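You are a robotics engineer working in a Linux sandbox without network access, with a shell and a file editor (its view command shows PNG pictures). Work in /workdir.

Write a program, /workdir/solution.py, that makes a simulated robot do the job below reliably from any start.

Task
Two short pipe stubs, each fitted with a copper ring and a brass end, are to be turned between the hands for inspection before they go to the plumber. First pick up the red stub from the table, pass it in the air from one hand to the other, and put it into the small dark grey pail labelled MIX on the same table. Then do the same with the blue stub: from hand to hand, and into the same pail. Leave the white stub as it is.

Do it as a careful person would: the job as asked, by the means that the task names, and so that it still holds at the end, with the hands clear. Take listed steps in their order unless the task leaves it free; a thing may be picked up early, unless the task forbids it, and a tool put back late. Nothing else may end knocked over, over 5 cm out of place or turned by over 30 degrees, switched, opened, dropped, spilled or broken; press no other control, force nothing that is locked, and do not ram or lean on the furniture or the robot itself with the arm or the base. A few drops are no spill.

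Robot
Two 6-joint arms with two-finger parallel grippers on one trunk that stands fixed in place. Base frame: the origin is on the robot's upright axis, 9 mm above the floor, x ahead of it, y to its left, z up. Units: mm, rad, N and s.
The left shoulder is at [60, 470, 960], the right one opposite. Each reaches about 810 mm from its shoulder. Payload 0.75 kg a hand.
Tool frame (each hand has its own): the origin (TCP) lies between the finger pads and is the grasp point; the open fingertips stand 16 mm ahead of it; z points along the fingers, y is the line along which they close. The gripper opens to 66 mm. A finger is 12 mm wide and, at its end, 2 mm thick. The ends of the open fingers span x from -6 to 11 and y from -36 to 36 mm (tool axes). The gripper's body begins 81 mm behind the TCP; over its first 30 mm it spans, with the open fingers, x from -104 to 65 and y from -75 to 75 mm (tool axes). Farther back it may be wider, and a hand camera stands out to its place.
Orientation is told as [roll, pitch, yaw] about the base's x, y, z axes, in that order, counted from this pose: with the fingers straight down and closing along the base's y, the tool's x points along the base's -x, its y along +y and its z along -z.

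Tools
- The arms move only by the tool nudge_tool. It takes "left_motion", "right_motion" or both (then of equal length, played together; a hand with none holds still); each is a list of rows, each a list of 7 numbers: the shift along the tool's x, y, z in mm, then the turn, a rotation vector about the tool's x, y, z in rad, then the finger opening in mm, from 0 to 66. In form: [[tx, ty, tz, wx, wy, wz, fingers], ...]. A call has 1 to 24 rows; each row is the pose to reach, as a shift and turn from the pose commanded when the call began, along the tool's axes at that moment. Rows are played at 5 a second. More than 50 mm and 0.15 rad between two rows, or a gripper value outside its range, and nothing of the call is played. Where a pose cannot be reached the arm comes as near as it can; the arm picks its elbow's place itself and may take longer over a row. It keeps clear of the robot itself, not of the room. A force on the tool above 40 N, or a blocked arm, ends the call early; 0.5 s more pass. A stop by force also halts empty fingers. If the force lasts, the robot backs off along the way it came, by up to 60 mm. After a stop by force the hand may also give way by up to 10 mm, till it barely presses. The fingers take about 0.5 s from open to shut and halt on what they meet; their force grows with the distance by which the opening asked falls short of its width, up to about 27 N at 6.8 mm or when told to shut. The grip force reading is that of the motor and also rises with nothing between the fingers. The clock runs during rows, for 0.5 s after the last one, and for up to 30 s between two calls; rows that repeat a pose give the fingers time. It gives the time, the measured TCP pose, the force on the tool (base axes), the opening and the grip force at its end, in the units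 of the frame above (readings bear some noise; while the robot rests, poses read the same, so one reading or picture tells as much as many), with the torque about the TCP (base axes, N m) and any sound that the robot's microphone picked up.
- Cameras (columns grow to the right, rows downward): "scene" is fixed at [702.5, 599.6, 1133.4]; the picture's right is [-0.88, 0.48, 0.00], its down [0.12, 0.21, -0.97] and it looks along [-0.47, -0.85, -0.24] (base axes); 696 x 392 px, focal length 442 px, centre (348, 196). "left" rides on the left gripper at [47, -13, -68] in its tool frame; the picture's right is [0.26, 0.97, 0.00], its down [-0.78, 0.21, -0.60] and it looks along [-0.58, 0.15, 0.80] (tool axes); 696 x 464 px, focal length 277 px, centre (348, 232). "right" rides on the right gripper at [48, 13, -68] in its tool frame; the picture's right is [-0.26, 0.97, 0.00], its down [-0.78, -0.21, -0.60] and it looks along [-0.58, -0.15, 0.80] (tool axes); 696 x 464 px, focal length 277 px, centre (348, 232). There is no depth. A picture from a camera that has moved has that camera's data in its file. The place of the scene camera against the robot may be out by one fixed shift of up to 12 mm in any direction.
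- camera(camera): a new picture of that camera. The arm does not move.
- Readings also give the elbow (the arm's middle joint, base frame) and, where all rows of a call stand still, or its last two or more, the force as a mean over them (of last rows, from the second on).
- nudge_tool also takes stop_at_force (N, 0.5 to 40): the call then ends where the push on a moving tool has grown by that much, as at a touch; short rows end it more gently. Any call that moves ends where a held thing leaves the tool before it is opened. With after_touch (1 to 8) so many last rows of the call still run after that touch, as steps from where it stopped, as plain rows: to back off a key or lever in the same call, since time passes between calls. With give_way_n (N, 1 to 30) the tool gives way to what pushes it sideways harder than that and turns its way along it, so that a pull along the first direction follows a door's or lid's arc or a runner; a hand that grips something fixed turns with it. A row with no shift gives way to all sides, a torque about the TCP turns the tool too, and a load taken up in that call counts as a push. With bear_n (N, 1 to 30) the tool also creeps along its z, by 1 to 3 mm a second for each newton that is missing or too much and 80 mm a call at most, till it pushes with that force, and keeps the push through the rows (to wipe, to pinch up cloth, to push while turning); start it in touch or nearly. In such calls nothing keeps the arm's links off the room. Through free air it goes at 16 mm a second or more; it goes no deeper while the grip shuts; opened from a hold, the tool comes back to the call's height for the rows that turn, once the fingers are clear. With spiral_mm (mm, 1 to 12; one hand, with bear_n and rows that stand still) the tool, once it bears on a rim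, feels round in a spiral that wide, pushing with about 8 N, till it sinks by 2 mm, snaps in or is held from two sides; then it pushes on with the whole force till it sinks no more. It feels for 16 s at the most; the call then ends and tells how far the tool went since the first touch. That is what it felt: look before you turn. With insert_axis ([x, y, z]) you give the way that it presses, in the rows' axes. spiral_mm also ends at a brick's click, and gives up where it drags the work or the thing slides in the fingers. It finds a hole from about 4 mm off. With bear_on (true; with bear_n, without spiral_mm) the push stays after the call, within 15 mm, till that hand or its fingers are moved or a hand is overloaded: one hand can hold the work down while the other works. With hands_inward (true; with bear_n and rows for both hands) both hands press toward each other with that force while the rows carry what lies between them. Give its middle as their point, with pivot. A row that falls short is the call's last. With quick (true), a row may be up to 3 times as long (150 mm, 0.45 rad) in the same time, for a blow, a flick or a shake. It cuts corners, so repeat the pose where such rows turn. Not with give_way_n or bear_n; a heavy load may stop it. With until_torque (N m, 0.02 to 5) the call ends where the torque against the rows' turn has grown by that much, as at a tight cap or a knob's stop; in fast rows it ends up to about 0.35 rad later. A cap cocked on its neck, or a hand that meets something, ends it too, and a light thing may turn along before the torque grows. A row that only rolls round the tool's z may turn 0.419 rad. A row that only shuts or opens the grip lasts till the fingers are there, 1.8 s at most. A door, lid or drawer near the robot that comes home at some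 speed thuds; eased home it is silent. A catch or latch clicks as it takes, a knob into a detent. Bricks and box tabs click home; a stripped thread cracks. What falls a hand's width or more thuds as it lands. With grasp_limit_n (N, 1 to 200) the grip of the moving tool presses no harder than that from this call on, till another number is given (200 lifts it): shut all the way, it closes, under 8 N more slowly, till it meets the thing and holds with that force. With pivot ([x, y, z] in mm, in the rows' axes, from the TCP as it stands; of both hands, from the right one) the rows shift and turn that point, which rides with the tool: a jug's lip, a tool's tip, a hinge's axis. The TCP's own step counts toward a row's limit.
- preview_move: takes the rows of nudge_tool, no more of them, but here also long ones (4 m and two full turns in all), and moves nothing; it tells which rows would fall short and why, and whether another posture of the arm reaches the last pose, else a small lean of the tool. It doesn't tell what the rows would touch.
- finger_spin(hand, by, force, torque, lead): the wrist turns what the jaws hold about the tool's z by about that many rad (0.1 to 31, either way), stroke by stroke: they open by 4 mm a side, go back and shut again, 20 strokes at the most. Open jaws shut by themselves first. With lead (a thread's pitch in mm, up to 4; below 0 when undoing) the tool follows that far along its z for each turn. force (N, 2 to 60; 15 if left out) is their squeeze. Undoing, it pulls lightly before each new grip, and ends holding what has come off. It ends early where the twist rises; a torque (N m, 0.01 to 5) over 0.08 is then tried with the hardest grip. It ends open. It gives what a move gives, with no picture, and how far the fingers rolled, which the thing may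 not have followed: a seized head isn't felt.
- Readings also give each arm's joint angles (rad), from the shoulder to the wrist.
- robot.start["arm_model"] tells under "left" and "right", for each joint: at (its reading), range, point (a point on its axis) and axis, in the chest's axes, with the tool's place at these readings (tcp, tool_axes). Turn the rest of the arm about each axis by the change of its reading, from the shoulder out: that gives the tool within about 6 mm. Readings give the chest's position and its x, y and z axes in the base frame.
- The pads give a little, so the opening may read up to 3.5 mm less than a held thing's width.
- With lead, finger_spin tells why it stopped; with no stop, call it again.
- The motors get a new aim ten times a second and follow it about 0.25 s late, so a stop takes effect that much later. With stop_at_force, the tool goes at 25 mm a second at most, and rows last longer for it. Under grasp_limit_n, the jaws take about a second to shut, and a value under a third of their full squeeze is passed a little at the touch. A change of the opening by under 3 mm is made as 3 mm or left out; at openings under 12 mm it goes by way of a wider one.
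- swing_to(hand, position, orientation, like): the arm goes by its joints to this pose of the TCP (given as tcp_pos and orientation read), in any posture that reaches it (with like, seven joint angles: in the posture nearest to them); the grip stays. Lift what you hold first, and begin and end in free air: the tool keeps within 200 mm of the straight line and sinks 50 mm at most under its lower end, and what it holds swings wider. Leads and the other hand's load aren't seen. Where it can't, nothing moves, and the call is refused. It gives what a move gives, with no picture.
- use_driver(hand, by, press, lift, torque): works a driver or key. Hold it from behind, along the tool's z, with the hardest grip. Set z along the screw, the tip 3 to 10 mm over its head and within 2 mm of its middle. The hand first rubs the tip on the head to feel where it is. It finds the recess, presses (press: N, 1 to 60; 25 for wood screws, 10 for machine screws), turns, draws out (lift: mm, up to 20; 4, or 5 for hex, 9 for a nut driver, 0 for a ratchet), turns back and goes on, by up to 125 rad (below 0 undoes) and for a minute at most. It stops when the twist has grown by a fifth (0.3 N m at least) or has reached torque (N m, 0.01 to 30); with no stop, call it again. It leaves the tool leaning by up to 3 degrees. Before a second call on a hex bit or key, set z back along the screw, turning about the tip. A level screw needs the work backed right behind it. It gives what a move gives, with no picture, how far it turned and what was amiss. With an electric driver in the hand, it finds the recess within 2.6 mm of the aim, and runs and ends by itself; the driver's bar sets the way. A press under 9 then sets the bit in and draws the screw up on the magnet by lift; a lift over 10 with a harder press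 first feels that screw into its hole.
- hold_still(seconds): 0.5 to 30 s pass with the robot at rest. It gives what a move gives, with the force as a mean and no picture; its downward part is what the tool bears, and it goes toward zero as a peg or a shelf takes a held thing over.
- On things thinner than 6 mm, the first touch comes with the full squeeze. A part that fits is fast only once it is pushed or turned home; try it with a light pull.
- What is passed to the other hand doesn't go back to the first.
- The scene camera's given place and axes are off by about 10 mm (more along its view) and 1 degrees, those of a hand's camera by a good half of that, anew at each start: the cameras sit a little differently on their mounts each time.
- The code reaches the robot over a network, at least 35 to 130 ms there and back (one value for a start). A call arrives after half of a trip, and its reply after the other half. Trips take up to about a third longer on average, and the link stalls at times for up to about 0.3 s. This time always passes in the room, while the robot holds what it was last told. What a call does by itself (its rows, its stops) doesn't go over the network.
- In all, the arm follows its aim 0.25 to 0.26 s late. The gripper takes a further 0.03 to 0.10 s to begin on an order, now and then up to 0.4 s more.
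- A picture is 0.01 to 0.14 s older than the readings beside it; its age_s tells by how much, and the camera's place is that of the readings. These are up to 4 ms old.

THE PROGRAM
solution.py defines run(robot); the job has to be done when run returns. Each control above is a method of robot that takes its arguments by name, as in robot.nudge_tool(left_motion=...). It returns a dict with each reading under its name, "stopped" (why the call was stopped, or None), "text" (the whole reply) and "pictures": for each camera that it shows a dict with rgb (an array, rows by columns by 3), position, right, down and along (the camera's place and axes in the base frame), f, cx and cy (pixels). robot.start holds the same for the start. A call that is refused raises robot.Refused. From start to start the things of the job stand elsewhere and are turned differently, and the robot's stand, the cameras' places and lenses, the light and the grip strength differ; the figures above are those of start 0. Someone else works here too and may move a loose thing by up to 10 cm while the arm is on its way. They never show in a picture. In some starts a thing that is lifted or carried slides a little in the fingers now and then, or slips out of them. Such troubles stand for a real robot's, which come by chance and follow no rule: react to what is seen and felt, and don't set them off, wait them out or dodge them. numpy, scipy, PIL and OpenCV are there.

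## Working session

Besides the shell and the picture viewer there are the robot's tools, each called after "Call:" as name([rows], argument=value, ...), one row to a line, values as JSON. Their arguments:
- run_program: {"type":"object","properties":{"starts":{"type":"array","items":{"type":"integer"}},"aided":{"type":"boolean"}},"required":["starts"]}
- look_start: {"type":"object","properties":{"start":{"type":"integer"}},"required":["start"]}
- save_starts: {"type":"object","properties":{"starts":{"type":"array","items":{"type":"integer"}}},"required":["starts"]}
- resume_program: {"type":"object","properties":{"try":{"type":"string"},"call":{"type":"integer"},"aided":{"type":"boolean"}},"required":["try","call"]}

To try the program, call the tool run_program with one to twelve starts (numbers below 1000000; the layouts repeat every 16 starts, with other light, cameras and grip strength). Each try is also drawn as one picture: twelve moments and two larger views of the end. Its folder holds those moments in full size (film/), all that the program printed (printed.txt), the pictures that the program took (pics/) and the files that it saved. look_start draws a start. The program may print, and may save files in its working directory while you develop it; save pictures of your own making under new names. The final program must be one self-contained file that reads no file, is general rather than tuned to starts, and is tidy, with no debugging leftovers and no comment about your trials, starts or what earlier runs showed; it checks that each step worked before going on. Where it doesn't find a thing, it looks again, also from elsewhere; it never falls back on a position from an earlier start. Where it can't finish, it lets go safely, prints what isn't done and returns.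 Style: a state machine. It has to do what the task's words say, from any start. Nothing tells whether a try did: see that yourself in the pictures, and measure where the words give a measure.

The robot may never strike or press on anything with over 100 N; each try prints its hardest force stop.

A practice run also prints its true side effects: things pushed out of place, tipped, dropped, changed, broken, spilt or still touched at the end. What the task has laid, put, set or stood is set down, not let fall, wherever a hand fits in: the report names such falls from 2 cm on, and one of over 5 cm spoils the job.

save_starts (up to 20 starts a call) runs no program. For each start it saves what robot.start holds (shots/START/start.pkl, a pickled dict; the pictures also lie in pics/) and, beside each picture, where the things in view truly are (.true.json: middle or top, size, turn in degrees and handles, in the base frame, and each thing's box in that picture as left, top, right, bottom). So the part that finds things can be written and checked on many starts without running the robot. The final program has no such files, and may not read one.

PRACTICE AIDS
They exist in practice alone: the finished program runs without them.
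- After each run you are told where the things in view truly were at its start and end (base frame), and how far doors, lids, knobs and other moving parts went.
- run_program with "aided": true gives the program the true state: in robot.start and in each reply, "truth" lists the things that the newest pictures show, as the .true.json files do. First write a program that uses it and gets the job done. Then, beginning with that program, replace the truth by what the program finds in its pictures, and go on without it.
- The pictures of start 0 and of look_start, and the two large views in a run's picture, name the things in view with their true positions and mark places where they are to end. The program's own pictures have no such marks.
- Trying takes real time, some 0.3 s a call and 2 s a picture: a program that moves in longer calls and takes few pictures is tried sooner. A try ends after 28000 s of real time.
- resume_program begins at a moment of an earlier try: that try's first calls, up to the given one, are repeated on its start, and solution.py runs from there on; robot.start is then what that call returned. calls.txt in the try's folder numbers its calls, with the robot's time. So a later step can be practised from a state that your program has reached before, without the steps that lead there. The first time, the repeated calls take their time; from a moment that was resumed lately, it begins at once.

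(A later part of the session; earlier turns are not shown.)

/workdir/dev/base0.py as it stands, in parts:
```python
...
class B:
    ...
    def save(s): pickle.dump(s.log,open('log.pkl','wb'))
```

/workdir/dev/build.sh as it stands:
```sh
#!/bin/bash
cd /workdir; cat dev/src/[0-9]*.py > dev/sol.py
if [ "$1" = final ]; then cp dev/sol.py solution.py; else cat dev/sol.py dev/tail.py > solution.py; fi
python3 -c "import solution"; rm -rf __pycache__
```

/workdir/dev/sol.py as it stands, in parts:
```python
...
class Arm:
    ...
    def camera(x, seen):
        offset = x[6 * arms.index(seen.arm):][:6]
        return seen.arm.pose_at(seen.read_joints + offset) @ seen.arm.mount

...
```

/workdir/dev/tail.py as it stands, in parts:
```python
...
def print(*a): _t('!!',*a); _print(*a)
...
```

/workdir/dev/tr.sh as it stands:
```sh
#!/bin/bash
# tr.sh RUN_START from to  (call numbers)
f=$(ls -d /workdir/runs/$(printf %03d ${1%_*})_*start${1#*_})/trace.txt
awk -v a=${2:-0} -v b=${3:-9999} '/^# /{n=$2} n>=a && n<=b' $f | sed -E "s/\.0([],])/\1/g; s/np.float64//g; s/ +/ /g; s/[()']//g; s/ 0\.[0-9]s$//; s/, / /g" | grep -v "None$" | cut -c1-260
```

Call:
run_program(starts=[2008,2040,114,19,22,24,112,113,117,119,121,122])

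```text
start 2008: the program ran to its end; ended at 200 s after 118 calls; force stops 0; side effects: none; picture: runs/019_start2008/film.png
truly, at the start (base frame, mm): pipe stub with ring middle [506.0, 38.0, 773.0], turned -134.0 degrees; mixing pail middle [531.0, -97.0, 826.0], turned -132.0 degrees; pipe stub with ring middle [425.0, 18.0, 773.0], turned -140.0 degrees; pipe stub with ring middle [339.0, -79.0, 773.0], turned -134.0 degrees; socket case right catch middle [575.0, 260.0, 820.0], turned to 0.0 degrees (shut 0.0, open 80.0)
truly, at the end (base frame, mm): pipe stub with ring middle [559.0, -104.0, 824.0], turned 167.0 degrees; mixing pail middle [531.0, -97.0, 826.0], turned -132.0 degrees; pipe stub with ring middle [513.0, -117.0, 824.0], turned 167.0 degrees; pipe stub with ring middle [339.0, -79.0, 773.0], turned -134.0 degrees; socket case right catch middle [575.0, 260.0, 820.0], turned to 0.0 degrees (shut 0.0, open 80.0)
truly, parts that move: socket case right catch turns from 0 (shut) to 80 (open) degrees: 0 at the start, 0 to 0 on the way, 0 at the end; marking case lid turns from 0 (shut) to 100 (open) degrees: -0 at the start, -0 to -0 on the way, -0 at the end; socket case lid turns from 0 (shut) to 100 (open) degrees: -0 at the start, -0 to -0 on the way, -0 at the end; socket case left catch turns from 0 (shut) to 80 (open) degrees: 0 at the start, 0 to 0 on the way, 0 at the end; marking case left catch turns from 0 (shut) to 80 (open) degrees: 0 at the start, 0 to 0 on the way, 0 at the end; marking case right catch turns from 0 (shut) to 80 (open) degrees: 0 at the start, 0 to 0 on the way, 0 at the end

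start 2040: the program ran to its end; ended at 199 s after 116 calls; force stops 0; side effects: none; picture: runs/019_start2040/film.png
truly, at the start (base frame, mm): pipe stub with ring middle [506.0, 38.0, 774.0], turned -134.0 degrees; mixing pail middle [531.0, -97.0, 827.0], turned -132.0 degrees; pipe stub with ring middle [425.0, 18.0, 774.0], turned -140.0 degrees; pipe stub with ring middle [339.0, -79.0, 774.0], turned -134.0 degrees; socket case right catch middle [575.0, 260.0, 821.0], turned to 0.0 degrees (shut 0.0, open 80.0)
truly, at the end (base frame, mm): pipe stub with ring middle [559.0, -88.0, 825.0], turned -150.0 degrees; mixing pail middle [531.0, -97.0, 827.0], turned -132.0 degrees; pipe stub with ring middle [514.0, -111.0, 825.0], turned -150.0 degrees; pipe stub with ring middle [339.0, -79.0, 774.0], turned -134.0 degrees; socket case right catch middle [575.0, 260.0, 821.0], turned to 0.0 degrees (shut 0.0, open 80.0)
truly, parts that move: socket case right catch turns from 0 (shut) to 80 (open) degrees: 0 at the start, 0 to 0 on the way, 0 at the end; marking case lid turns from 0 (shut) to 100 (open) degrees: -0 at the start, -0 to -0 on the way, -0 at the end; socket case lid turns from 0 (shut) to 100 (open) degrees: -0 at the start, -0 to -0 on the way, -0 at the end; socket case left catch turns from 0 (shut) to 80 (open) degrees: 0 at the start, 0 to 0 on the way, 0 at the end; marking case left catch turns from 0 (shut) to 80 (open) degrees: 0 at the start, 0 to 0 on the way, 0 at the end

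start 114: the program ran to its end; ended at 200 s after 121 calls; force stops 0; side effects: none; picture: runs/019_start114/film.png
truly, at the start (base frame, mm): pipe stub with ring middle [361.0, 137.0, 764.0], turned -84.0 degrees; mixing pail middle [441.0, -26.0, 817.0], turned 179.0 degrees; pipe stub with ring middle [306.0, 81.0, 764.0], turned -84.0 degrees; socket case right catch middle [238.0, 334.0, 811.0], turned to 0.0 degrees (shut 0.0, open 80.0); socket case lid middle [321.0, 421.0, 827.0], turned to -0.0 degrees (shut 0.0, open 100.0); pipe stub with ring middle [341.0, -66.0, 764.0], turned -84.0 degrees; socket case middle [323.0, 421.0, 784.0], turned -84.0 degrees; socket case left catch middle [223.0, 489.0, 811.0], turned to 0.0 degrees (shut 0.0, open 80.0); marking case lid middle [676.0, 325.0, 837.0], turned to -0.0 degrees (shut 0.0, open 100.0); marking case middle [674.0, 325.0, 789.0], turned 96.0 degrees
truly, at the end (base frame, mm): pipe stub with ring middle [470.0, -18.0, 815.0], turned 169.0 degrees; mixing pail middle [441.0, -26.0, 817.0], turned 179.0 degrees; pipe stub with ring middle [422.0, -44.0, 815.0], turned 169.0 degrees; socket case right catch middle [238.0, 334.0, 811.0], turned to 0.0 degrees (shut 0.0, open 80.0); socket case lid middle [321.0, 421.0, 827.0], turned to -0.0 degrees (shut 0.0, open 100.0); pipe stub with ring middle [341.0, -66.0, 764.0], turned -84.0 degrees; socket case middle [323.0, 421.0, 784.0], turned -84.0 degrees; socket case left catch middle [223.0, 489.0, 811.0], turned to 0.0 degrees (shut 0.0, open 80.0)
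truly, parts that move: socket case right catch turns from 0 (shut) to 80 (open) degrees: 0 at the start, 0 to 0 on the way, 0 at the end; socket case lid turns from 0 (shut) to 100 (open) degrees: -0 at the start, -0 to -0 on the way, -0 at the end; socket case left catch turns from 0 (shut) to 80 (open) degrees: 0 at the start, 0 to 0 on the way, 0 at the end; marking case lid turns from 0 (shut) to 100 (open) degrees: -0 at the start, -0 to -0 on the way, -0 at the end; marking case left catch turns from 0 (shut) to 80 (open) degrees: 0 at the start, 0 to 0 on the way, 0 at the end

start 19: the program ran to its end; ended at 204 s after 121 calls; force stops 0; side effects: none; picture: runs/019_start19/film.png
truly, at the start (base frame, mm): pipe stub with ring middle [360.0, 157.0, 767.0], turned 113.0 degrees; mixing pail middle [447.0, 9.0, 820.0], turned 17.0 degrees; pipe stub with ring middle [304.0, 139.0, 767.0], turned -84.0 degrees; pipe stub with ring middle [339.0, -8.0, 767.0], turned -84.0 degrees; socket case lid middle [320.0, 479.0, 830.0], turned to -0.0 degrees (shut 0.0, open 100.0); socket case middle [322.0, 479.0, 787.0], turned -84.0 degrees; marking case lid middle [674.0, 382.0, 840.0], turned to -0.0 degrees (shut 0.0, open 100.0); marking case middle [673.0, 382.0, 792.0], turned 96.0 degrees
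truly, at the end (base frame, mm): pipe stub with ring middle [475.0, 31.0, 818.0], turned -60.0 degrees; mixing pail middle [447.0, 9.0, 820.0], turned 17.0 degrees; pipe stub with ring middle [437.0, 9.0, 818.0], turned -60.0 degrees; socket case right catch middle [236.0, 392.0, 814.0], turned to 0.0 degrees (shut 0.0, open 80.0); socket case lid middle [320.0, 479.0, 830.0], turned to -0.0 degrees (shut 0.0, open 100.0); pipe stub with ring middle [339.0, -8.0, 767.0], turned -84.0 degrees; socket case middle [322.0, 479.0, 787.0], turned -84.0 degrees
truly, parts that move: socket case lid turns from 0 (shut) to 100 (open) degrees: -0 at the start, -0 to -0 on the way, -0 at the end; marking case lid turns from 0 (shut) to 100 (open) degrees: -0 at the start, -0 to -0 on the way, -0 at the end; socket case right catch turns from 0 (shut) to 80 (open) degrees: 0 at the start, 0 to 0 on the way, 0 at the end; marking case left catch turns from 0 (shut) to 80 (open) degrees: 0 at the start, 0 to 0 on the way, 0 at the end; socket case left catch turns from 0 (shut) to 80 (open) degrees: 0 at the start, 0 to 0 on the way, 0 at the end

start 22: the program ran to its end; ended at 249 s after 149 calls; force stops 0; side effects: none; picture: runs/019_start22/film.png
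truly, at the start (base frame, mm): pipe stub with ring middle [445.0, 91.0, 779.0], turned -87.0 degrees; mixing pail middle [553.0, -103.0, 831.0], turned 32.0 degrees; pipe stub with ring middle [372.0, 41.0, 779.0], turned -66.0 degrees; pipe stub with ring middle [416.0, -111.0, 779.0], turned -87.0 degrees; socket case right catch middle [331.0, 293.0, 825.0], turned to 0.0 degrees (shut 0.0, open 80.0); socket case lid middle [418.0, 376.0, 841.0], turned to -0.0 degrees (shut 0.0, open 100.0); socket case left catch middle [323.0, 449.0, 825.0], turned to 0.0 degrees (shut 0.0, open 80.0); socket case middle [420.0, 376.0, 799.0], turned -87.0 degrees
truly, at the end (base frame, mm): pipe stub with ring middle [579.0, -91.0, 829.0], turned 48.0 degrees; mixing pail middle [553.0, -103.0, 831.0], turned 32.0 degrees; pipe stub with ring middle [535.0, -120.0, 829.0], turned 48.0 degrees; socket case right catch middle [331.0, 293.0, 825.0], turned to 0.0 degrees (shut 0.0, open 80.0); socket case lid middle [418.0, 376.0, 841.0], turned to -0.0 degrees (shut 0.0, open 100.0); pipe stub with ring middle [416.0, -111.0, 779.0], turned -87.0 degrees; socket case middle [420.0, 376.0, 799.0], turned -87.0 degrees
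truly, parts that move: socket case right catch turns from 0 (shut) to 80 (open) degrees: 0 at the start, 0 to 0 on the way, 0 at the end; socket case lid turns from 0 (shut) to 100 (open) degrees: -0 at the start, -0 to -0 on the way, -0 at the end; socket case left catch turns from 0 (shut) to 80 (open) degrees: 0 at the start, 0 to 0 on the way, 0 at the end; marking case lid turns from 0 (shut) to 100 (open) degrees: -0 at the start, -0 to -0 on the way, -0 at the end; marking case left catch turns from 0 (shut) to 80 (open) degrees: 0 at the start, 0 to 0 on the way, 0 at the end
APPROACH: the red stub is no longer where it was
PICK_UP: the left hand didn't get through: stopped in row 9 (left hand): the held thing left the tool; the commanded pose is now the measured one

start 24: the program ran to its end; ended at 220 s after 123 calls; force stops 0; side effects: none; picture: runs/019_start24/film.png
truly, at the start (base frame, mm): pipe stub with ring middle [438.0, 87.0, 779.0], turned -89.0 degrees; mixing pail middle [551.0, 9.0, 832.0], turned -87.0 degrees; pipe stub with ring middle [395.0, 16.0, 779.0], turned -95.0 degrees; socket case right catch middle [330.0, 293.0, 825.0], turned to 0.0 degrees (shut 0.0, open 80.0); socket case lid middle [419.0, 373.0, 842.0], turned to -0.0 degrees (shut 0.0, open 100.0); pipe stub with ring middle [403.0, -114.0, 779.0], turned -89.0 degrees; socket case middle [421.0, 373.0, 799.0], turned -89.0 degrees; socket case left catch middle [326.0, 449.0, 825.0], turned to 0.0 degrees (shut 0.0, open 80.0)
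truly, at the end (base frame, mm): pipe stub with ring middle [542.0, -89.0, 829.0], turned 180.0 degrees; mixing pail middle [513.0, -79.0, 832.0], turned -87.0 degrees; pipe stub with ring middle [504.0, -97.0, 829.0], turned 180.0 degrees; socket case right catch middle [330.0, 293.0, 825.0], turned to 0.0 degrees (shut 0.0, open 80.0); socket case lid middle [419.0, 373.0, 842.0], turned to -0.0 degrees (shut 0.0, open 100.0); pipe stub with ring middle [403.0, -114.0, 779.0], turned -89.0 degrees; socket case middle [421.0, 373.0, 799.0], turned -89.0 degrees
truly, parts that move: socket case right catch turns from 0 (shut) to 80 (open) degrees: 0 at the start, 0 to 0 on the way, 0 at the end; socket case lid turns from 0 (shut) to 100 (open) degrees: -0 at the start, -0 to -0 on the way, -0 at the end; socket case left catch turns from 0 (shut) to 80 (open) degrees: 0 at the start, 0 to 0 on the way, 0 at the end; marking case lid turns from 0 (shut) to 100 (open) degrees: -0 at the start, -0 to -0 on the way, -0 at the end
APPROACH: the pail is no longer where it was

start 112: the program ran to its end; ended at 199 s after 118 calls; force stops 0; side effects: none; picture: runs/019_start112/film.png
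truly, at the start (base frame, mm): pipe stub with ring middle [443.0, 114.0, 780.0], turned -115.0 degrees; mixing pail middle [487.0, -67.0, 832.0], turned -86.0 degrees; pipe stub with ring middle [359.0, 59.0, 780.0], turned -87.0 degrees; socket case right catch middle [301.0, 314.0, 826.0], turned to 0.0 degrees (shut 0.0, open 80.0); pipe stub with ring middle [387.0, -90.0, 780.0], turned -87.0 degrees; socket case lid middle [388.0, 397.0, 842.0], turned to -0.0 degrees (shut 0.0, open 100.0); socket case middle [389.0, 397.0, 800.0], turned -87.0 degrees; socket case left catch middle [292.0, 470.0, 826.0], turned to 0.0 degrees (shut 0.0, open 80.0)
truly, at the end (base frame, mm): pipe stub with ring middle [519.0, -57.0, 830.0], turned -120.0 degrees; mixing pail middle [487.0, -67.0, 832.0], turned -86.0 degrees; pipe stub with ring middle [471.0, -82.0, 830.0], turned -120.0 degrees; socket case right catch middle [301.0, 314.0, 826.0], turned to 0.0 degrees (shut 0.0, open 80.0); socket case lid middle [388.0, 397.0, 842.0], turned to -0.0 degrees (shut 0.0, open 100.0); socket case left catch middle [292.0, 470.0, 826.0], turned to 0.0 degrees (shut 0.0, open 80.0); pipe stub with ring middle [387.0, -90.0, 780.0], turned -87.0 degrees; socket case middle [389.0, 397.0, 800.0], turned -87.0 degrees
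truly, parts that move: socket case right catch turns from 0 (shut) to 80 (open) degrees: 0 at the start, 0 to 0 on the way, 0 at the end; socket case lid turns from 0 (shut) to 100 (open) degrees: -0 at the start, -0 to -0 on the way, -0 at the end; socket case left catch turns from 0 (shut) to 80 (open) degrees: 0 at the start, 0 to 0 on the way, 0 at the end; marking case lid turns from 0 (shut) to 100 (open) degrees: -0 at the start, -0 to -0 on the way, -0 at the end; marking case left catch turns from 0 (shut) to 80 (open) degrees: 0 at the start, 0 to 0 on the way, 0 at the end

start 113: the program ran to its end; ended at 225 s after 135 calls; force stops 0; side effects: none; picture: runs/019_start113/film.png
truly, at the start (base frame, mm): pipe stub with ring middle [419.0, 129.0, 768.0], turned -92.0 degrees; mixing pail middle [502.0, -38.0, 821.0], turned -113.0 degrees; pipe stub with ring middle [382.0, 87.0, 768.0], turned -92.0 degrees; socket case right catch middle [321.0, 340.0, 815.0], turned to 0.0 degrees (shut 0.0, open 80.0); pipe stub with ring middle [373.0, -70.0, 768.0], turned -92.0 degrees; socket case lid middle [415.0, 415.0, 831.0], turned to -0.0 degrees (shut 0.0, open 100.0); socket case middle [416.0, 415.0, 788.0], turned -92.0 degrees; socket case left catch middle [325.0, 496.0, 815.0], turned to 0.0 degrees (shut 0.0, open 80.0)
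truly, at the end (base frame, mm): pipe stub with ring middle [529.0, -48.0, 819.0], turned -179.0 degrees; mixing pail middle [502.0, -38.0, 821.0], turned -113.0 degrees; pipe stub with ring middle [485.0, -54.0, 819.0], turned -179.0 degrees; socket case right catch middle [321.0, 340.0, 815.0], turned to 0.0 degrees (shut 0.0, open 80.0); socket case lid middle [415.0, 415.0, 831.0], turned to -0.0 degrees (shut 0.0, open 100.0); pipe stub with ring middle [373.0, -70.0, 768.0], turned -92.0 degrees; socket case middle [416.0, 415.0, 788.0], turned -92.0 degrees
truly, parts that move: socket case right catch turns from 0 (shut) to 80 (open) degrees: 0 at the start, 0 to 0 on the way, 0 at the end; socket case lid turns from 0 (shut) to 100 (open) degrees: -0 at the start, -0 to -0 on the way, -0 at the end; socket case left catch turns from 0 (shut) to 80 (open) degrees: 0 at the start, 0 to 0 on the way, 0 at the end; marking case lid turns from 0 (shut) to 100 (open) degrees: -0 at the start, -0 to -0 on the way, -0 at the end; marking case left catch turns from 0 (shut) to 80 (open) degrees: 0 at the start, 0 to 0 on the way, 0 at the end
PICK_UP: the left hand didn't get through: stopped in row 6 (left hand): the held thing left the tool; the commanded pose is now the measured one

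start 117: the program ran to its end; ended at 222 s after 129 calls; force stops 0; side effects: none; picture: runs/019_start117/film.png
truly, at the start (base frame, mm): pipe stub with ring middle [413.0, 85.0, 777.0], turned -177.0 degrees; mixing pail middle [457.0, -75.0, 829.0], turned 80.0 degrees; pipe stub with ring middle [298.0, 40.0, 777.0], turned 51.0 degrees; pipe stub with ring middle [345.0, -79.0, 777.0], turned -87.0 degrees; socket case right catch middle [257.0, 325.0, 823.0], turned to 0.0 degrees (shut 0.0, open 80.0); socket case lid middle [344.0, 408.0, 839.0], turned to -0.0 degrees (shut 0.0, open 100.0); socket case middle [346.0, 408.0, 796.0], turned -87.0 degrees; socket case left catch middle [248.0, 480.0, 823.0], turned to 0.0 degrees (shut 0.0, open 80.0)
truly, at the end (base frame, mm): pipe stub with ring middle [485.0, -83.0, 827.0], turned 88.0 degrees; mixing pail middle [457.0, -75.0, 829.0], turned 80.0 degrees; pipe stub with ring middle [430.0, -93.0, 827.0], turned 88.0 degrees; socket case right catch middle [257.0, 325.0, 823.0], turned to 0.0 degrees (shut 0.0, open 80.0); socket case lid middle [344.0, 408.0, 839.0], turned to -0.0 degrees (shut 0.0, open 100.0); pipe stub with ring middle [345.0, -79.0, 777.0], turned -87.0 degrees; socket case middle [346.0, 408.0, 796.0], turned -87.0 degrees
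truly, parts that move: socket case right catch turns from 0 (shut) to 80 (open) degrees: 0 at the start, 0 to 0 on the way, 0 at the end; socket case lid turns from 0 (shut) to 100 (open) degrees: -0 at the start, -0 to -0 on the way, -0 at the end; socket case left catch turns from 0 (shut) to 80 (open) degrees: 0 at the start, 0 to 0 on the way, 0 at the end; marking case lid turns from 0 (shut) to 100 (open) degrees: -0 at the start, -0 to -0 on the way, -0 at the end; marking case left catch turns from 0 (shut) to 80 (open) degrees: 0 at the start, 0 to 0 on the way, 0 at the end
APPROACH: the red stub is no longer where it was

start 119: the program ran to its end; ended at 236 s after 121 calls; force stops 0; side effects: none; picture: runs/019_start119/film.png
truly, at the start (base frame, mm): pipe stub with ring middle [416.0, 95.0, 772.0], turned 78.0 degrees; mixing pail middle [550.0, 36.0, 825.0], turned -94.0 degrees; pipe stub with ring middle [350.0, 65.0, 772.0], turned 86.0 degrees; pipe stub with ring middle [390.0, -71.0, 772.0], turned -90.0 degrees; socket case right catch middle [329.0, 337.0, 818.0], turned to 0.0 degrees (shut 0.0, open 80.0); socket case lid middle [420.0, 415.0, 835.0], turned to -0.0 degrees (shut 0.0, open 100.0); large wrench socket middle [396.0, 330.0, 781.0], turned -93.0 degrees; socket case left catch middle [329.0, 493.0, 818.0], turned to 0.0 degrees (shut 0.0, open 80.0); socket case middle [422.0, 415.0, 792.0], turned -90.0 degrees
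truly, at the end (base frame, mm): pipe stub with ring middle [588.0, 16.0, 822.0], turned 141.0 degrees; mixing pail middle [550.0, 36.0, 825.0], turned -94.0 degrees; pipe stub with ring middle [541.0, 2.0, 822.0], turned 141.0 degrees; socket case right catch middle [329.0, 337.0, 818.0], turned to 0.0 degrees (shut 0.0, open 80.0); socket case lid middle [420.0, 415.0, 835.0], turned to -0.0 degrees (shut 0.0, open 100.0); pipe stub with ring middle [390.0, -71.0, 772.0], turned -90.0 degrees; socket case middle [422.0, 415.0, 792.0], turned -90.0 degrees
truly, parts that move: socket case right catch turns from 0 (shut) to 80 (open) degrees: 0 at the start, 0 to 0 on the way, 0 at the end; socket case lid turns from 0 (shut) to 100 (open) degrees: -0 at the start, -0 to -0 on the way, -0 at the end; socket case left catch turns from 0 (shut) to 80 (open) degrees: 0 at the start, 0 to 0 on the way, 0 at the end; marking case lid turns from 0 (shut) to 100 (open) degrees: -0 at the start, -0 to -0 on the way, -0 at the end; marking case left catch turns from 0 (shut) to 80 (open) degrees: 0 at the start, 0 to 0 on the way, 0 at the end

start 121: the program ran to its end; ended at 243 s after 137 calls; force stops 0; side effects: none; picture: runs/019_start121/film.png
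truly, at the start (base frame, mm): pipe stub with ring middle [374.0, 65.0, 775.0], turned -96.0 degrees; mixing pail middle [472.0, 2.0, 827.0], turned -95.0 degrees; pipe stub with ring middle [310.0, 21.0, 775.0], turned -96.0 degrees; socket case right catch middle [293.0, 282.0, 821.0], turned to 0.0 degrees (shut 0.0, open 80.0); pipe stub with ring middle [314.0, -130.0, 775.0], turned -96.0 degrees; large wrench socket middle [359.0, 269.0, 783.0], turned -98.0 degrees; socket case lid middle [391.0, 351.0, 837.0], turned to -0.0 degrees (shut 0.0, open 100.0); socket case middle [393.0, 351.0, 794.0], turned -96.0 degrees; socket case left catch middle [308.0, 438.0, 821.0], turned to 0.0 degrees (shut 0.0, open 80.0)
truly, at the end (base frame, mm): pipe stub with ring middle [500.0, 21.0, 825.0], turned -117.0 degrees; mixing pail middle [472.0, 2.0, 827.0], turned -95.0 degrees; pipe stub with ring middle [462.0, -14.0, 825.0], turned -117.0 degrees; socket case right catch middle [293.0, 282.0, 821.0], turned to 0.0 degrees (shut 0.0, open 80.0); socket case lid middle [391.0, 351.0, 837.0], turned to -0.0 degrees (shut 0.0, open 100.0); pipe stub with ring middle [314.0, -130.0, 775.0], turned -96.0 degrees; socket case middle [393.0, 351.0, 794.0], turned -96.0 degrees
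truly, parts that move: socket case right catch turns from 0 (shut) to 80 (open) degrees: 0 at the start, 0 to 0 on the way, 0 at the end; socket case lid turns from 0 (shut) to 100 (open) degrees: -0 at the start, -0 to -0 on the way, -0 at the end; socket case left catch turns from 0 (shut) to 80 (open) degrees: 0 at the start, 0 to 0 on the way, 0 at the end; marking case lid turns from 0 (shut) to 100 (open) degrees: -0 at the start, -0 to -0 on the way, -0 at the end; marking case left catch turns from 0 (shut) to 80 (open) degrees: 0 at the start, 0 to 0 on the way, 0 at the end; marking case right catch turns from 0 (shut) to 80 (open) degrees: 0 at the start, 0 to 0 on the way, 0 at the end
APPROACH: the red stub is no longer where it was
SET_DOWN: the right hand didn't get through: stopped in row 9 (right hand): the held thing left the tool; the commanded pose is now the measured one

start 122: the program ran to its end; ended at 210 s after 119 calls; force stops 0; side effects: none; picture: runs/019_start122/film.png
truly, at the start (base frame, mm): pipe stub with ring middle [368.0, 66.0, 767.0], turned 78.0 degrees; mixing pail middle [501.0, 8.0, 820.0], turned -98.0 degrees; pipe stub with ring middle [315.0, 67.0, 767.0], turned -92.0 degrees; pipe stub with ring middle [331.0, -84.0, 767.0], turned -92.0 degrees; socket case right catch middle [279.0, 326.0, 814.0], turned to 0.0 degrees (shut 0.0, open 80.0); socket case lid middle [372.0, 402.0, 830.0], turned to -0.0 degrees (shut 0.0, open 100.0); socket case middle [374.0, 402.0, 787.0], turned -92.0 degrees; socket case left catch middle [283.0, 482.0, 814.0], turned to 0.0 degrees (shut 0.0, open 80.0)
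truly, at the end (base frame, mm): pipe stub with ring middle [518.0, 28.0, 818.0], turned -106.0 degrees; mixing pail middle [501.0, 8.0, 820.0], turned -98.0 degrees; pipe stub with ring middle [492.0, -4.0, 818.0], turned -106.0 degrees; socket case lid middle [372.0, 402.0, 830.0], turned to -0.0 degrees (shut 0.0, open 100.0); pipe stub with ring middle [331.0, -84.0, 767.0], turned -92.0 degrees; socket case middle [374.0, 402.0, 787.0], turned -92.0 degrees
truly, parts that move: socket case right catch turns from 0 (shut) to 80 (open) degrees: 0 at the start, 0 to 0 on the way, 0 at the end; socket case lid turns from 0 (shut) to 100 (open) degrees: -0 at the start, -0 to -0 on the way, -0 at the end; socket case left catch turns from 0 (shut) to 80 (open) degrees: 0 at the start, 0 to 0 on the way, 0 at the end; marking case lid turns from 0 (shut) to 100 (open) degrees: -0 at the start, -0 to -0 on the way, -0 at the end; marking case left catch turns from 0 (shut) to 80 (open) degrees: 0 at the start, 0 to 0 on the way, 0 at the end
```

```bash
cd /workdir/runs/019_start121 && ls; ls pics | tr '\n' ' ' | sed 's/[0-9a-z_]*\.json //g'; echo; grep -n -i -B6 -A6 "left the tool" calls.txt | cut -c1-260
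```

```text
calls.txt
film
film.png
pics
printed.txt
solution.py
000_left.png 000_right.png 000_scene.png 001_left.png 002_right.png 006_right.png 008_right.png 011_right.png 013_right.png 016_right.png 018_left.png 021_left.png 023_left.png 026_left.png 028_left.png 031_left.png 035_left.png 036_right.png 039_left.png 040_right.png 042_left.png 047_left.png 050_left.png 053_left.png 054_right.png 056_left.png 057_right.png 060_left.png 061_right.png 063_left.png 067_left.png 068_right.png 072_left.png 075_right.png 077_right.png 081_right.png 091_right.png 094_right.png 095_left.png 098_left.png 099_right.png 107_left.png 109_left.png 111_left.png 112_right.png 115_left.png 116_right.png 118_left.png 119_right.png 121_left.png 125_left.png 126_right.png 129_left.png 132_right.png 134_right.png 138_right.png 145_right.png 147_right.png 148_left.png 152_left.png 153_right.png 160_left.png 162_left.png 
```

View /workdir/runs/019_start121/film.png

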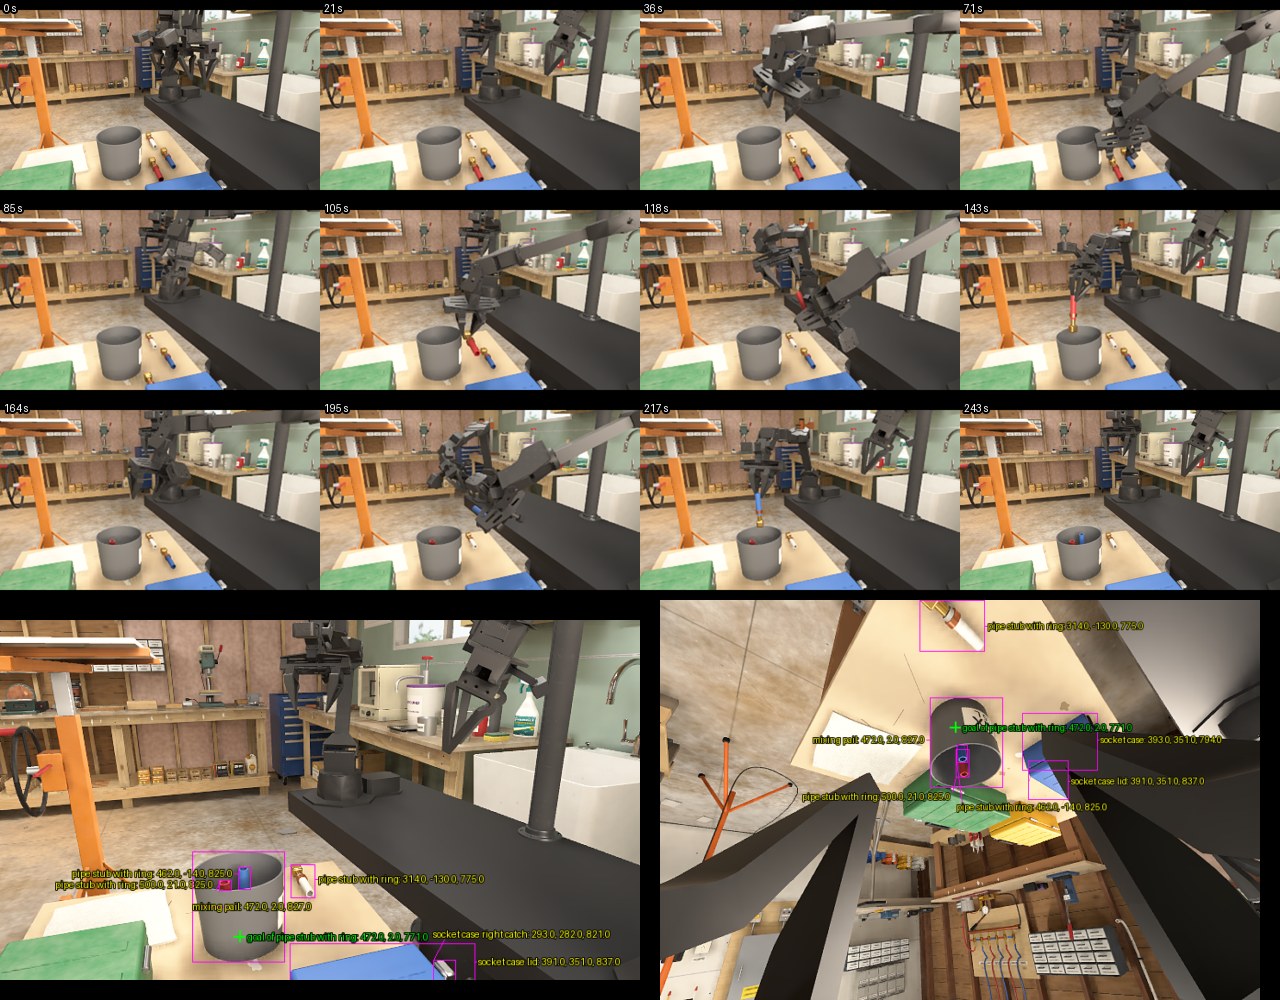

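```bash
cd /workdir/runs/019_start121 && tail -22 calls.txt | cut -c1-250; python3 -c "
from PIL import Image
n=['147_right','148_left','152_left','153_right','160_left','162_left']
W=Image.new('RGB',(696*3,464*2))
for i,k in enumerate(n): W.paste(Image.open(f'pics/{k}.png'),(696*(i%3),464*(i//3)))
W.resize((1566,696)).save('/workdir/pics/s121.png')"
```

```text
116 203.0 s nudge_tool
117 204.2 s nudge_tool
118 205.7 s nudge_tool
119 208.1 s nudge_tool
120 210.5 s nudge_tool
121 210.6 s camera
122 215.5 s nudge_tool
123 215.6 s camera
124 216.1 s camera
125 217.3 s nudge_tool
126 219.4 s nudge_tool
127 219.5 s camera
128 219.7 s camera
129 222.4 s nudge_tool
130 223.6 s nudge_tool
131 225.2 s nudge_tool
132 229.5 s nudge_tool
133 234.7 s nudge_tool
134 234.8 s camera
135 237.2 s nudge_tool
136 237.3 s camera
137 242.8 s nudge_tool
```

View /workdir/pics/s121.png

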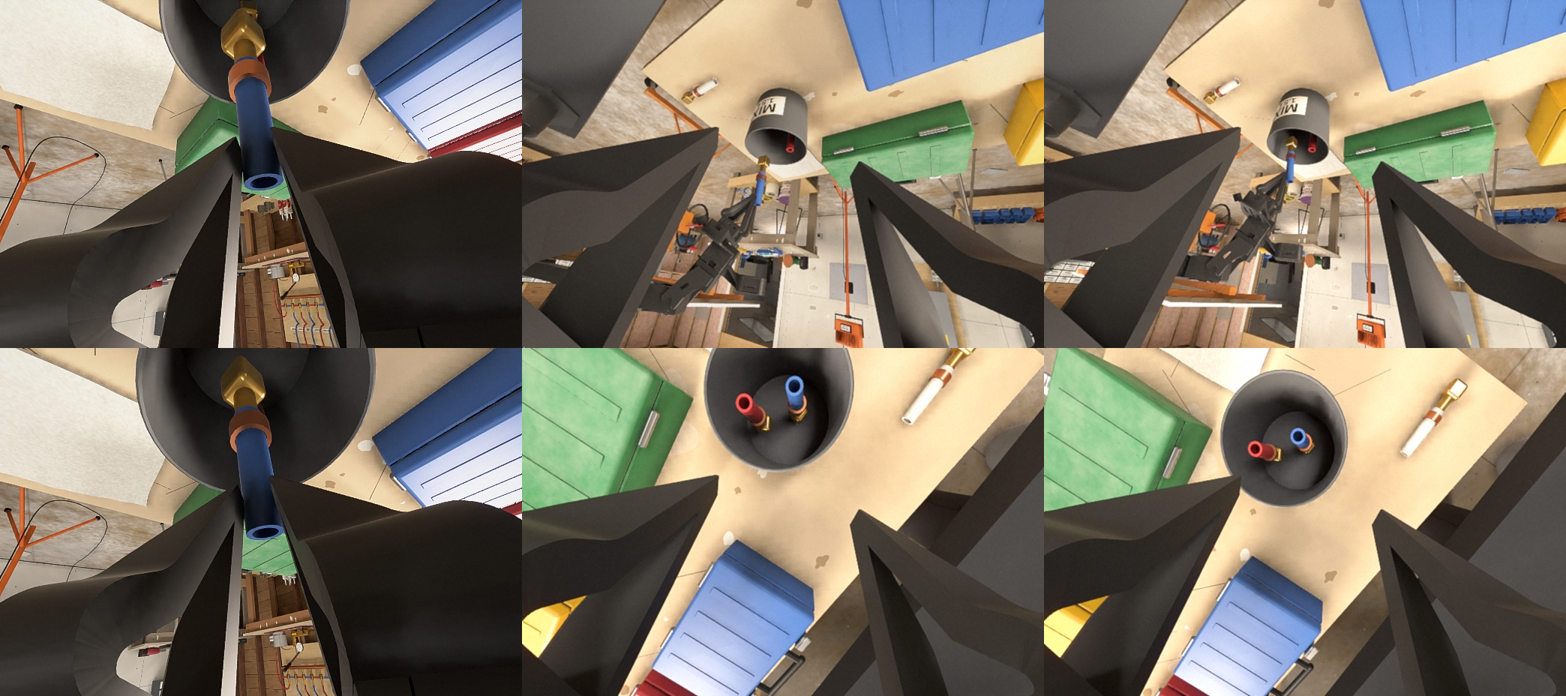

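```bash
cd /workdir/dev && cp ../solution.py final_v1.py && grep -n -i -B2 -A25 "inject" tail.py | head -70; wc -l tail.py; ls
```

```text
74 tail.py
around.sh
base0.py
bench.py
build.sh
cal.pkl
ed.py
err.pkl
ev.py
final_v1.py
fing.py
fr.pkl
inject.py
kin.py
lay.py
lg.py
maps.py
mc.py
mc2.py
outl.pkl
sheet.py
sol.py
src
src_v1
t1.py
t10.py
t11.py
t12.py
t13.py
t14.py
t15.py
t16.py
t17.py
t17b.py
t18.py
t19.py
t2.py
t20.py
t3.py
t30.py
t4.py
t5.py
t6.py
t7.py
t8.py
t9.py
tail.py
top.py
tr.sh
util.py
world.py
```

```bash
cd /workdir/dev && bash build.sh && grep -c inject ../solution.py; cat tail.py | cut -c1-200
```

```text
0


# ======== practice logging only
import pickle as _pickle, time as _time, os as _os, traceback as _tb
np.set_printoptions(precision=1, suppress=True, linewidth=200)
_trace = []
def _t(*a): _trace.append(' '.join(str(x) for x in a))
class _Proxy:
    def __init__(s, r): s.r=r; s.start=r.start; s.Refused=r.Refused; s.log=[('start',{},r.start)]; s.job=None; s.ev=[]
    def __getattr__(s, n):
        def f(**k):
            rep=getattr(s.r,n)(**k); s.log.append((n,k,rep)); i=len(s.log)-1
            if n=='camera':
                _t('#',i,'cam',k['camera'],[(t['name'][:4],t['centre'],t.get('yaw'),t.get('tilt')) for t in rep.get('truth',[]) if 'stub' in t['name'] or 'pail' in t['name']])
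            else:
                h='left' if 'left_motion' in k else 'right'
                _t('#',i,h,len(k.get(h+'_motion',[])),'t',rep['time_s'],'F',rep[h+'_ft_force'],'w',rep['left_width'],rep['right_width'],rep['stopped'] or '', rep['text'][:200] if ('reach' in rep['text
            return rep
        return f
def _wrap(owner, name, show):
    fn = owner[name] if isinstance(owner, dict) else getattr(owner, name)
    def g(*a, **k):
        t=_time.process_time(); r=fn(*a, **k)
        try: _t('  ',name,show(r,*a,**k),'(%.1fs)'%(_time.process_time()-t))
        except Exception as e: _t('  ',name,'?',e)
        return r
    if isinstance(owner, dict): owner[name]=g
    else: setattr(owner,name,g)
_P=[None]
def _ev(kind,view,pose,extra=None):
    _P[0].ev.append((view.index,kind,tuple(view.pose),pose and tuple(pose),extra))
def _sg(r): return r and '%s ax %s m%.2f d%.1f'%(r.pose.to_base([45.5,0,0]),r.pose.R[:,0]*100,r.merit,r.doubt)
def _s1(r,view,colour,*a):
    if hasattr(view,'index'): _ev(colour,view,r and r.pose)
    return colour,_sg(r)
def _s2(r,view,colour,tool,held,d):
    _ev(colour,view,r and r.pose,(tuple(tool),tuple(held),d)); n=r and tool.inverse()@r.pose
    return _sg(r), r and 'pad %s -> %s pitch %.0f -> %.0f'%(held.to_local(PAD),n.to_local(PAD),np.degrees(np.arctan2(-held.R[2,0],-held.R[0,0])),np.degrees(np.arctan2(-n.R[2,0],-n.R[0,0])))
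def _s3(r,view,*a):
    if hasattr(view,'index'): _ev('pail',view,r and r.pose,a)
    return r and '%s m%.2f d%.1f'%(r.pose.to_base([0,0,125]),r.merit,r.doubt)
_G=globals()
_wrap(_G,'find_lying_stub',_s1); _wrap(_G,'find_standing_stub',_s1); _wrap(_G,'find_held_stub',_s2); _wrap(_G,'find_pail',_s3)
_wrap(_G,'find_stub_in_pail',lambda r,v,c,*a:(_ev(c,v,r),r and (r.p,r.R[:,0]*100))[1])
_wrap(_G,'fit_camera_mount',lambda r,*a:(r[0].p,round(r[1],2)))
_wrap(_G,'calibrate',lambda r,arms,obs:(len(obs),round(r[0],1),[np.degrees(a.joint_offset) for a in arms],{k:v.to_base([0 if k=='pail' else 45.5,0,0]) for k,v in r[1].items()}))
_wrap(_G,'plan_pick',lambda c,arm,*a:c.plan and (arm.name,round(float(c.cost),1),c.plan.way.along,round(np.degrees(c.plan.way.pitch)),'flip'*c.plan.way.flipped,c.plan.tool.to_base(FINGERTIP),c.plan.op
_wrap(_G,'plan_handover',lambda r,g,t,tab,held,*a:r and ((r[0]@held).p,(r[0]@held).R[:,0]*100,g.joints_for(r[0])*100,t.joints_for(r[0]@held@r[1])*100))
_wrap(_G,'plan_placing',lambda r,arm,tab,held,*a:r.plan and (arm.name,round(float(r.cost),1),r.plan.down.to_base(free_end(held))-tab.pail.p,r.plan.down.R@held.R[:,0]*100,arm.joints_for(r.plan.down)*10
_wrap(Arm,'slide_to',lambda r,arm,goal,*a,**k:(goal.p,'err',arm.pose.p-goal.p,np.degrees(turn_vector(goal.R.T@arm.pose.R))))
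_observe=observe
def observe(*a):
    n=len(_trace); r=_observe(*a); del _trace[n:]; return r
_look=Arm.look
def _look2(s):
    v=_look(s); v.index=len(_P[0].log)-1; return v
Arm.look=_look2
def _enter(name):
    fn=getattr(Job,name)
    def g(s): _t('==',name.upper()); return fn(s)
    setattr(Job,name,g)
for _s in State:
    if _s is not State.END: _enter(_s.name.lower())
_print=print
def print(*a): _t('!!',*a); _print(*a)
def run(robot):
    del _trace[:]
    p=_P[0]=_Proxy(robot); job=Job(p)
    try: job.run()
    except Exception: _t(_tb.format_exc()); raise
    finally:
        open('trace.txt','w').write('\n'.join(_trace).replace('array','')+'\n')
        _pickle.dump(p.log,open('log.pkl','wb'))
        _pickle.dump(dict(ev=p.ev,level=job.table.level,arms={a.name:(tuple(a.mount),a.joint_offset,a.table_colour) for a in job.arms}),open('ev.pkl','wb'))
```

Call:
run_program(starts=[121], aided=true)

```text
start 121: the program ran to its end; ended at 207 s after 116 calls; force stops 0; side effects: none; picture: runs/020_start121/film.png
truly, at the start (base frame, mm): pipe stub with ring middle [374.0, 65.0, 775.0], turned -96.0 degrees; mixing pail middle [472.0, 2.0, 827.0], turned -95.0 degrees; pipe stub with ring middle [310.0, 21.0, 775.0], turned -96.0 degrees; socket case right catch middle [293.0, 282.0, 821.0], turned to 0.0 degrees (shut 0.0, open 80.0); pipe stub with ring middle [314.0, -130.0, 775.0], turned -96.0 degrees; large wrench socket middle [359.0, 269.0, 783.0], turned -98.0 degrees; socket case lid middle [391.0, 351.0, 837.0], turned to -0.0 degrees (shut 0.0, open 100.0); socket case middle [393.0, 351.0, 794.0], turned -96.0 degrees; socket case left catch middle [308.0, 438.0, 821.0], turned to 0.0 degrees (shut 0.0, open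 80.0)
truly, at the end (base frame, mm): pipe stub with ring middle [497.0, 19.0, 825.0], turned -107.0 degrees; mixing pail middle [472.0, 2.0, 827.0], turned -95.0 degrees; pipe stub with ring middle [462.0, -1.0, 825.0], turned -107.0 degrees; socket case right catch middle [293.0, 282.0, 821.0], turned to 0.0 degrees (shut 0.0, open 80.0); socket case lid middle [391.0, 351.0, 837.0], turned to -0.0 degrees (shut 0.0, open 100.0); pipe stub with ring middle [314.0, -130.0, 775.0], turned -96.0 degrees; socket case left catch middle [308.0, 438.0, 821.0], turned to 0.0 degrees (shut 0.0, open 80.0); socket case middle [393.0, 351.0, 794.0], turned -96.0 degrees
truly, parts that move: socket case right catch turns from 0 (shut) to 80 (open) degrees: 0 at the start, 0 to 0 on the way, 0 at the end; socket case lid turns from 0 (shut) to 100 (open) degrees: -0 at the start, -0 to -0 on the way, -0 at the end; socket case left catch turns from 0 (shut) to 80 (open) degrees: 0 at the start, 0 to 0 on the way, 0 at the end; marking case lid turns from 0 (shut) to 100 (open) degrees: -0 at the start, -0 to -0 on the way, -0 at the end; marking case left catch turns from 0 (shut) to 80 (open) degrees: 0 at the start, 0 to 0 on the way, 0 at the end; marking case right catch turns from 0 (shut) to 80 (open) degrees: 0 at the start, 0 to 0 on the way, 0 at the end
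```

```bash
cd /workdir && cat > solution.py <<'E'
def run(robot):
    s = robot.start
    print(s["text"][:900])
    for c in ("right", "left"):
        r = robot.camera(camera=c)
        print([(t['name'][:4], t['centre'], t.get('tilt')) for t in r.get('truth', []) if 'stub' in t['name'] or 'pail' in t['name']])
E
bash dev/tr.sh 20_121 100 116 | cut -c1-200
```

```text
# 100 left 9 t 173.9 F [0.4 -0.8 -9.7] w 43.9 15.9 
 slide_to [ 337.2 161.6 1002.3] err [-0.6 1.4 0.5] [ 0.3 -0.1 -0.1]
== CARRY
# 101 left 9 t 176.3 F [9.7 -9.7 6.7] w 65.8 15.9 
# 102 cam right [pipe [497 19 825] -118 90 mixi [472 2 827] -95 0 pipe [344 85 964] 122 43 pipe [314 -130 775] -96 2]
 find_held_stub [341.4 79.6 970.3] ax [ 43. -71.5 55.1] m0.95 d0.4 pad [86.4 -0.5 0.3] -> [85.8 0.9 -1.2] pitch 68 -> 69
 plan_placing right 1.2 [-9. -0. 4.] [ 0. 0. 100.] [ 92.6 80.6 95.9 -22.5 106.9 67.8]
# 103 right 15 t 180.7 F [-14.5 -18.9 -6.4] w 65.8 15.9 
# 104 cam right [pipe [497 19 825] -118 90 mixi [472 2 827] -95 0 pipe [443 -20 963] 60 89 pipe [314 -130 775] -96 2]
 find_held_stub [439.8 -24.3 965.8] ax [-7.8 -9.4 99.3] m0.91 d0.4 pad [85.8 0.9 -1.2] -> [87.8 -0.1 -0.9] pitch 69 -> 68
 find_pail [471.7 -1.9 891.2] m0.94 d0.7
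# 105 cam left [pipe [497 19 825] -118 90 mixi [472 2 827] -95 0 pipe [443 -20 964] 59 89 pipe [314 -130 775] -96 2]
 find_pail [467.2 1.3 894.1] m0.89 d1.3
== SET_DOWN
# 106 right 3 t 182.6 F [-15.5 -20.2 -8.5] w 65.8 15.9 
 slide_to [ 439.1 -29.1 1022.6] err [ 1.1 -0.9 -0.7] [-0.2 0.  0.1]
# 107 right 7 t 184.6 F [-16 -21.2 -5.8] w 65.8 15.9 
 slide_to [447.2 -19.8 973.5] err [2.3 0.8 0.9] [ 0.1 -0.5 0.2]
# 108 cam left [pipe [497 19 825] -118 90 mixi [472 2 827] -95 0 pipe [457 -11 918] 59 89 pipe [314 -130 775] -96 2]
 find_pail [467.4 1.4 894. ] m0.74 d1.3
# 109 cam right [pipe [497 19 825] -118 90 mixi [472 2 827] -95 0 pipe [457 -11 918] 59 89 pipe [314 -130 775] -96 2]
 find_held_stub [454.1 -14.1 921.3] ax [-5.9 -6.9 99.6] m0.95 d0.4 pad [87.8 -0.1 -0.9] -> [87.9 -0.2 -0.7] pitch 68 -> 68
# 110 right 11 t 188.0 F [-19.8 -23.6 -2] w 65.8 15.8 
 slide_to [462.3 -3.  882.6] err [-0.6 -0.6 0.2] [ 0.1 0.4 -0.3]
# 111 right 2 t 189.0 F [-18.6 -24.7 -1.8] w 65.8 29.8 
# 112 right 16 t 192.8 F [18.1 22.3 4.2] w 65.8 29.8 
 slide_to [ 439.1 -29.1 1022.6] err [-1.9 -0.1 -5.1] [ 0.6 0.8 -0.4]
== CONFIRM
# 113 right 14 t 196.2 F [7.2 10.9 7.5] w 65.8 65.8 
# 114 left 23 t 201.5 F [-13.1 15.2 -7.1] w 65.8 65.8 
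# 115 cam left [pipe [497 19 825] -107 90 mixi [472 2 827] -95 0 pipe [462 -1 825] -107 90 pipe [314 -130 775] -96 2]
 find_pail [468.2 -3. 892.3] m1.00 d0.5
 find_stub_in_pail [458.2 -3.2 787.9] [ -1.2 0.3 100. ]
== FINISH
# 116 left 23 t 207.1 F [7.6 -10.7 7.4] w 65.8 65.8 
```

Call:
resume_program(try="019_start121", call=129, aided=true)

```text
start 121: the program ran to its end; ended at 223 s after 2 calls; force stops 0; side effects: none; picture: runs/021_start121/film.png
truly, at the start (base frame, mm): pipe stub with ring middle [374.0, 65.0, 775.0], turned -96.0 degrees; mixing pail middle [472.0, 2.0, 827.0], turned -95.0 degrees; pipe stub with ring middle [310.0, 21.0, 775.0], turned -96.0 degrees; socket case right catch middle [293.0, 282.0, 821.0], turned to 0.0 degrees (shut 0.0, open 80.0); pipe stub with ring middle [314.0, -130.0, 775.0], turned -96.0 degrees; large wrench socket middle [359.0, 269.0, 783.0], turned -98.0 degrees; socket case lid middle [391.0, 351.0, 837.0], turned to -0.0 degrees (shut 0.0, open 100.0); socket case middle [393.0, 351.0, 794.0], turned -96.0 degrees; socket case left catch middle [308.0, 438.0, 821.0], turned to 0.0 degrees (shut 0.0, open 80.0)
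truly, at the end (base frame, mm): pipe stub with ring middle [500.0, 21.0, 825.0], turned 22.0 degrees; mixing pail middle [472.0, 2.0, 827.0], turned -95.0 degrees; pipe stub with ring middle [462.0, -14.0, 825.0], turned 168.0 degrees; pipe stub with ring middle [314.0, -130.0, 775.0], turned -96.0 degrees; cotton rag middle [679.0, -132.0, 767.0], its own corners [[576.0, -33.0, 769.0], [577.0, -230.0, 768.0], [776.0, -229.0, 767.0], [774.0, -32.0, 768.0]], 100% lying open; socket case right catch middle [293.0, 282.0, 821.0], turned to 0.0 degrees (shut 0.0, open 80.0); marking case lid middle [720.0, 187.0, 847.0], turned to -0.0 degrees (shut 0.0, open 100.0); marking case middle [718.0, 187.0, 799.0], turned 84.0 degrees; socket case lid middle [391.0, 351.0, 837.0], turned to -0.0 degrees (shut 0.0, open 100.0); socket case middle [393.0, 351.0, 794.0], turned -96.0 degrees
truly, parts that move: socket case right catch turns from 0 (shut) to 80 (open) degrees: 0 at the start, 0 to 0 on the way, 0 at the end; socket case lid turns from 0 (shut) to 100 (open) degrees: -0 at the start, -0 to -0 on the way, -0 at the end; socket case left catch turns from 0 (shut) to 80 (open) degrees: 0 at the start, 0 to 0 on the way, 0 at the end; marking case lid turns from 0 (shut) to 100 (open) degrees: -0 at the start, -0 to -0 on the way, -0 at the end; marking case left catch turns from 0 (shut) to 80 (open) degrees: 0 at the start, 0 to 0 on the way, 0 at the end; marking case right catch turns from 0 (shut) to 80 (open) degrees: 0 at the start, 0 to 0 on the way, 0 at the end
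time_s: 222.4
left_tcp_pos: [256.7, 231.5, 1124.4]
left_orientation: [0.079, -0.457, -0.958]
left_ft_force: [-3.1, 1.2, -4.3]
left_moment: [-0.21, -0.26, 0.02]
left_width: 65.8
left_grasp_force: 0.1
left_joint angles: [0.922, -0.447, 0.0, 1.861, -0.066, 1.269, -0.014]
left_elbow: [14.2, 530.1, 1256.0]
right_tcp_pos: [468.3, -10.2, 905.2]
right_orientation: [0.105, -0.333, 0.695]
right_ft_force: [11.3, 13.2, 0.1]
right_moment: [-0.02, -0.15, -0.01]
right_width: 0.0
right_grasp_force: 25.0
right_joint angles: [0.824, 0.764, 0.0, 0.948, 0.07, 1.087, 0.091]
right_elbow: [230.1, -286.0, 1135.0]
right joints allow a turn about the tool's z of: [2.967, -3.142]
chest position: [0.1, 0.0, 959.9]
chest axes: [[1.0, 0.0, 0.0], [0.0, 1.0, 0.0], [0.0, 0.0, 1.0]]
stopped in row 9 (right hand): the held thing left the tool; the commanded pose is now the measured one
[('pipe', [502.0, 22.0, 825.0], 91), ('mixi', [472.0, 2.0, 827.0], 0), ('pipe', [462.0, -14.0, 825.0], 89), ('pipe', [314.0, -130.0, 775.0], 2)]
[('pipe', [501.0, 22.0, 825.0], 91), ('mixi', [472.0, 2.0, 827.0], 0), ('pipe', [462.0, -14.0, 825.0], 90), ('pipe', [314.0, -130.0, 775.0], 2)]
```

```bash
cd /workdir && bash dev/build.sh final && cmp solution.py dev/final_v1.py && echo same
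```

```text
same
```

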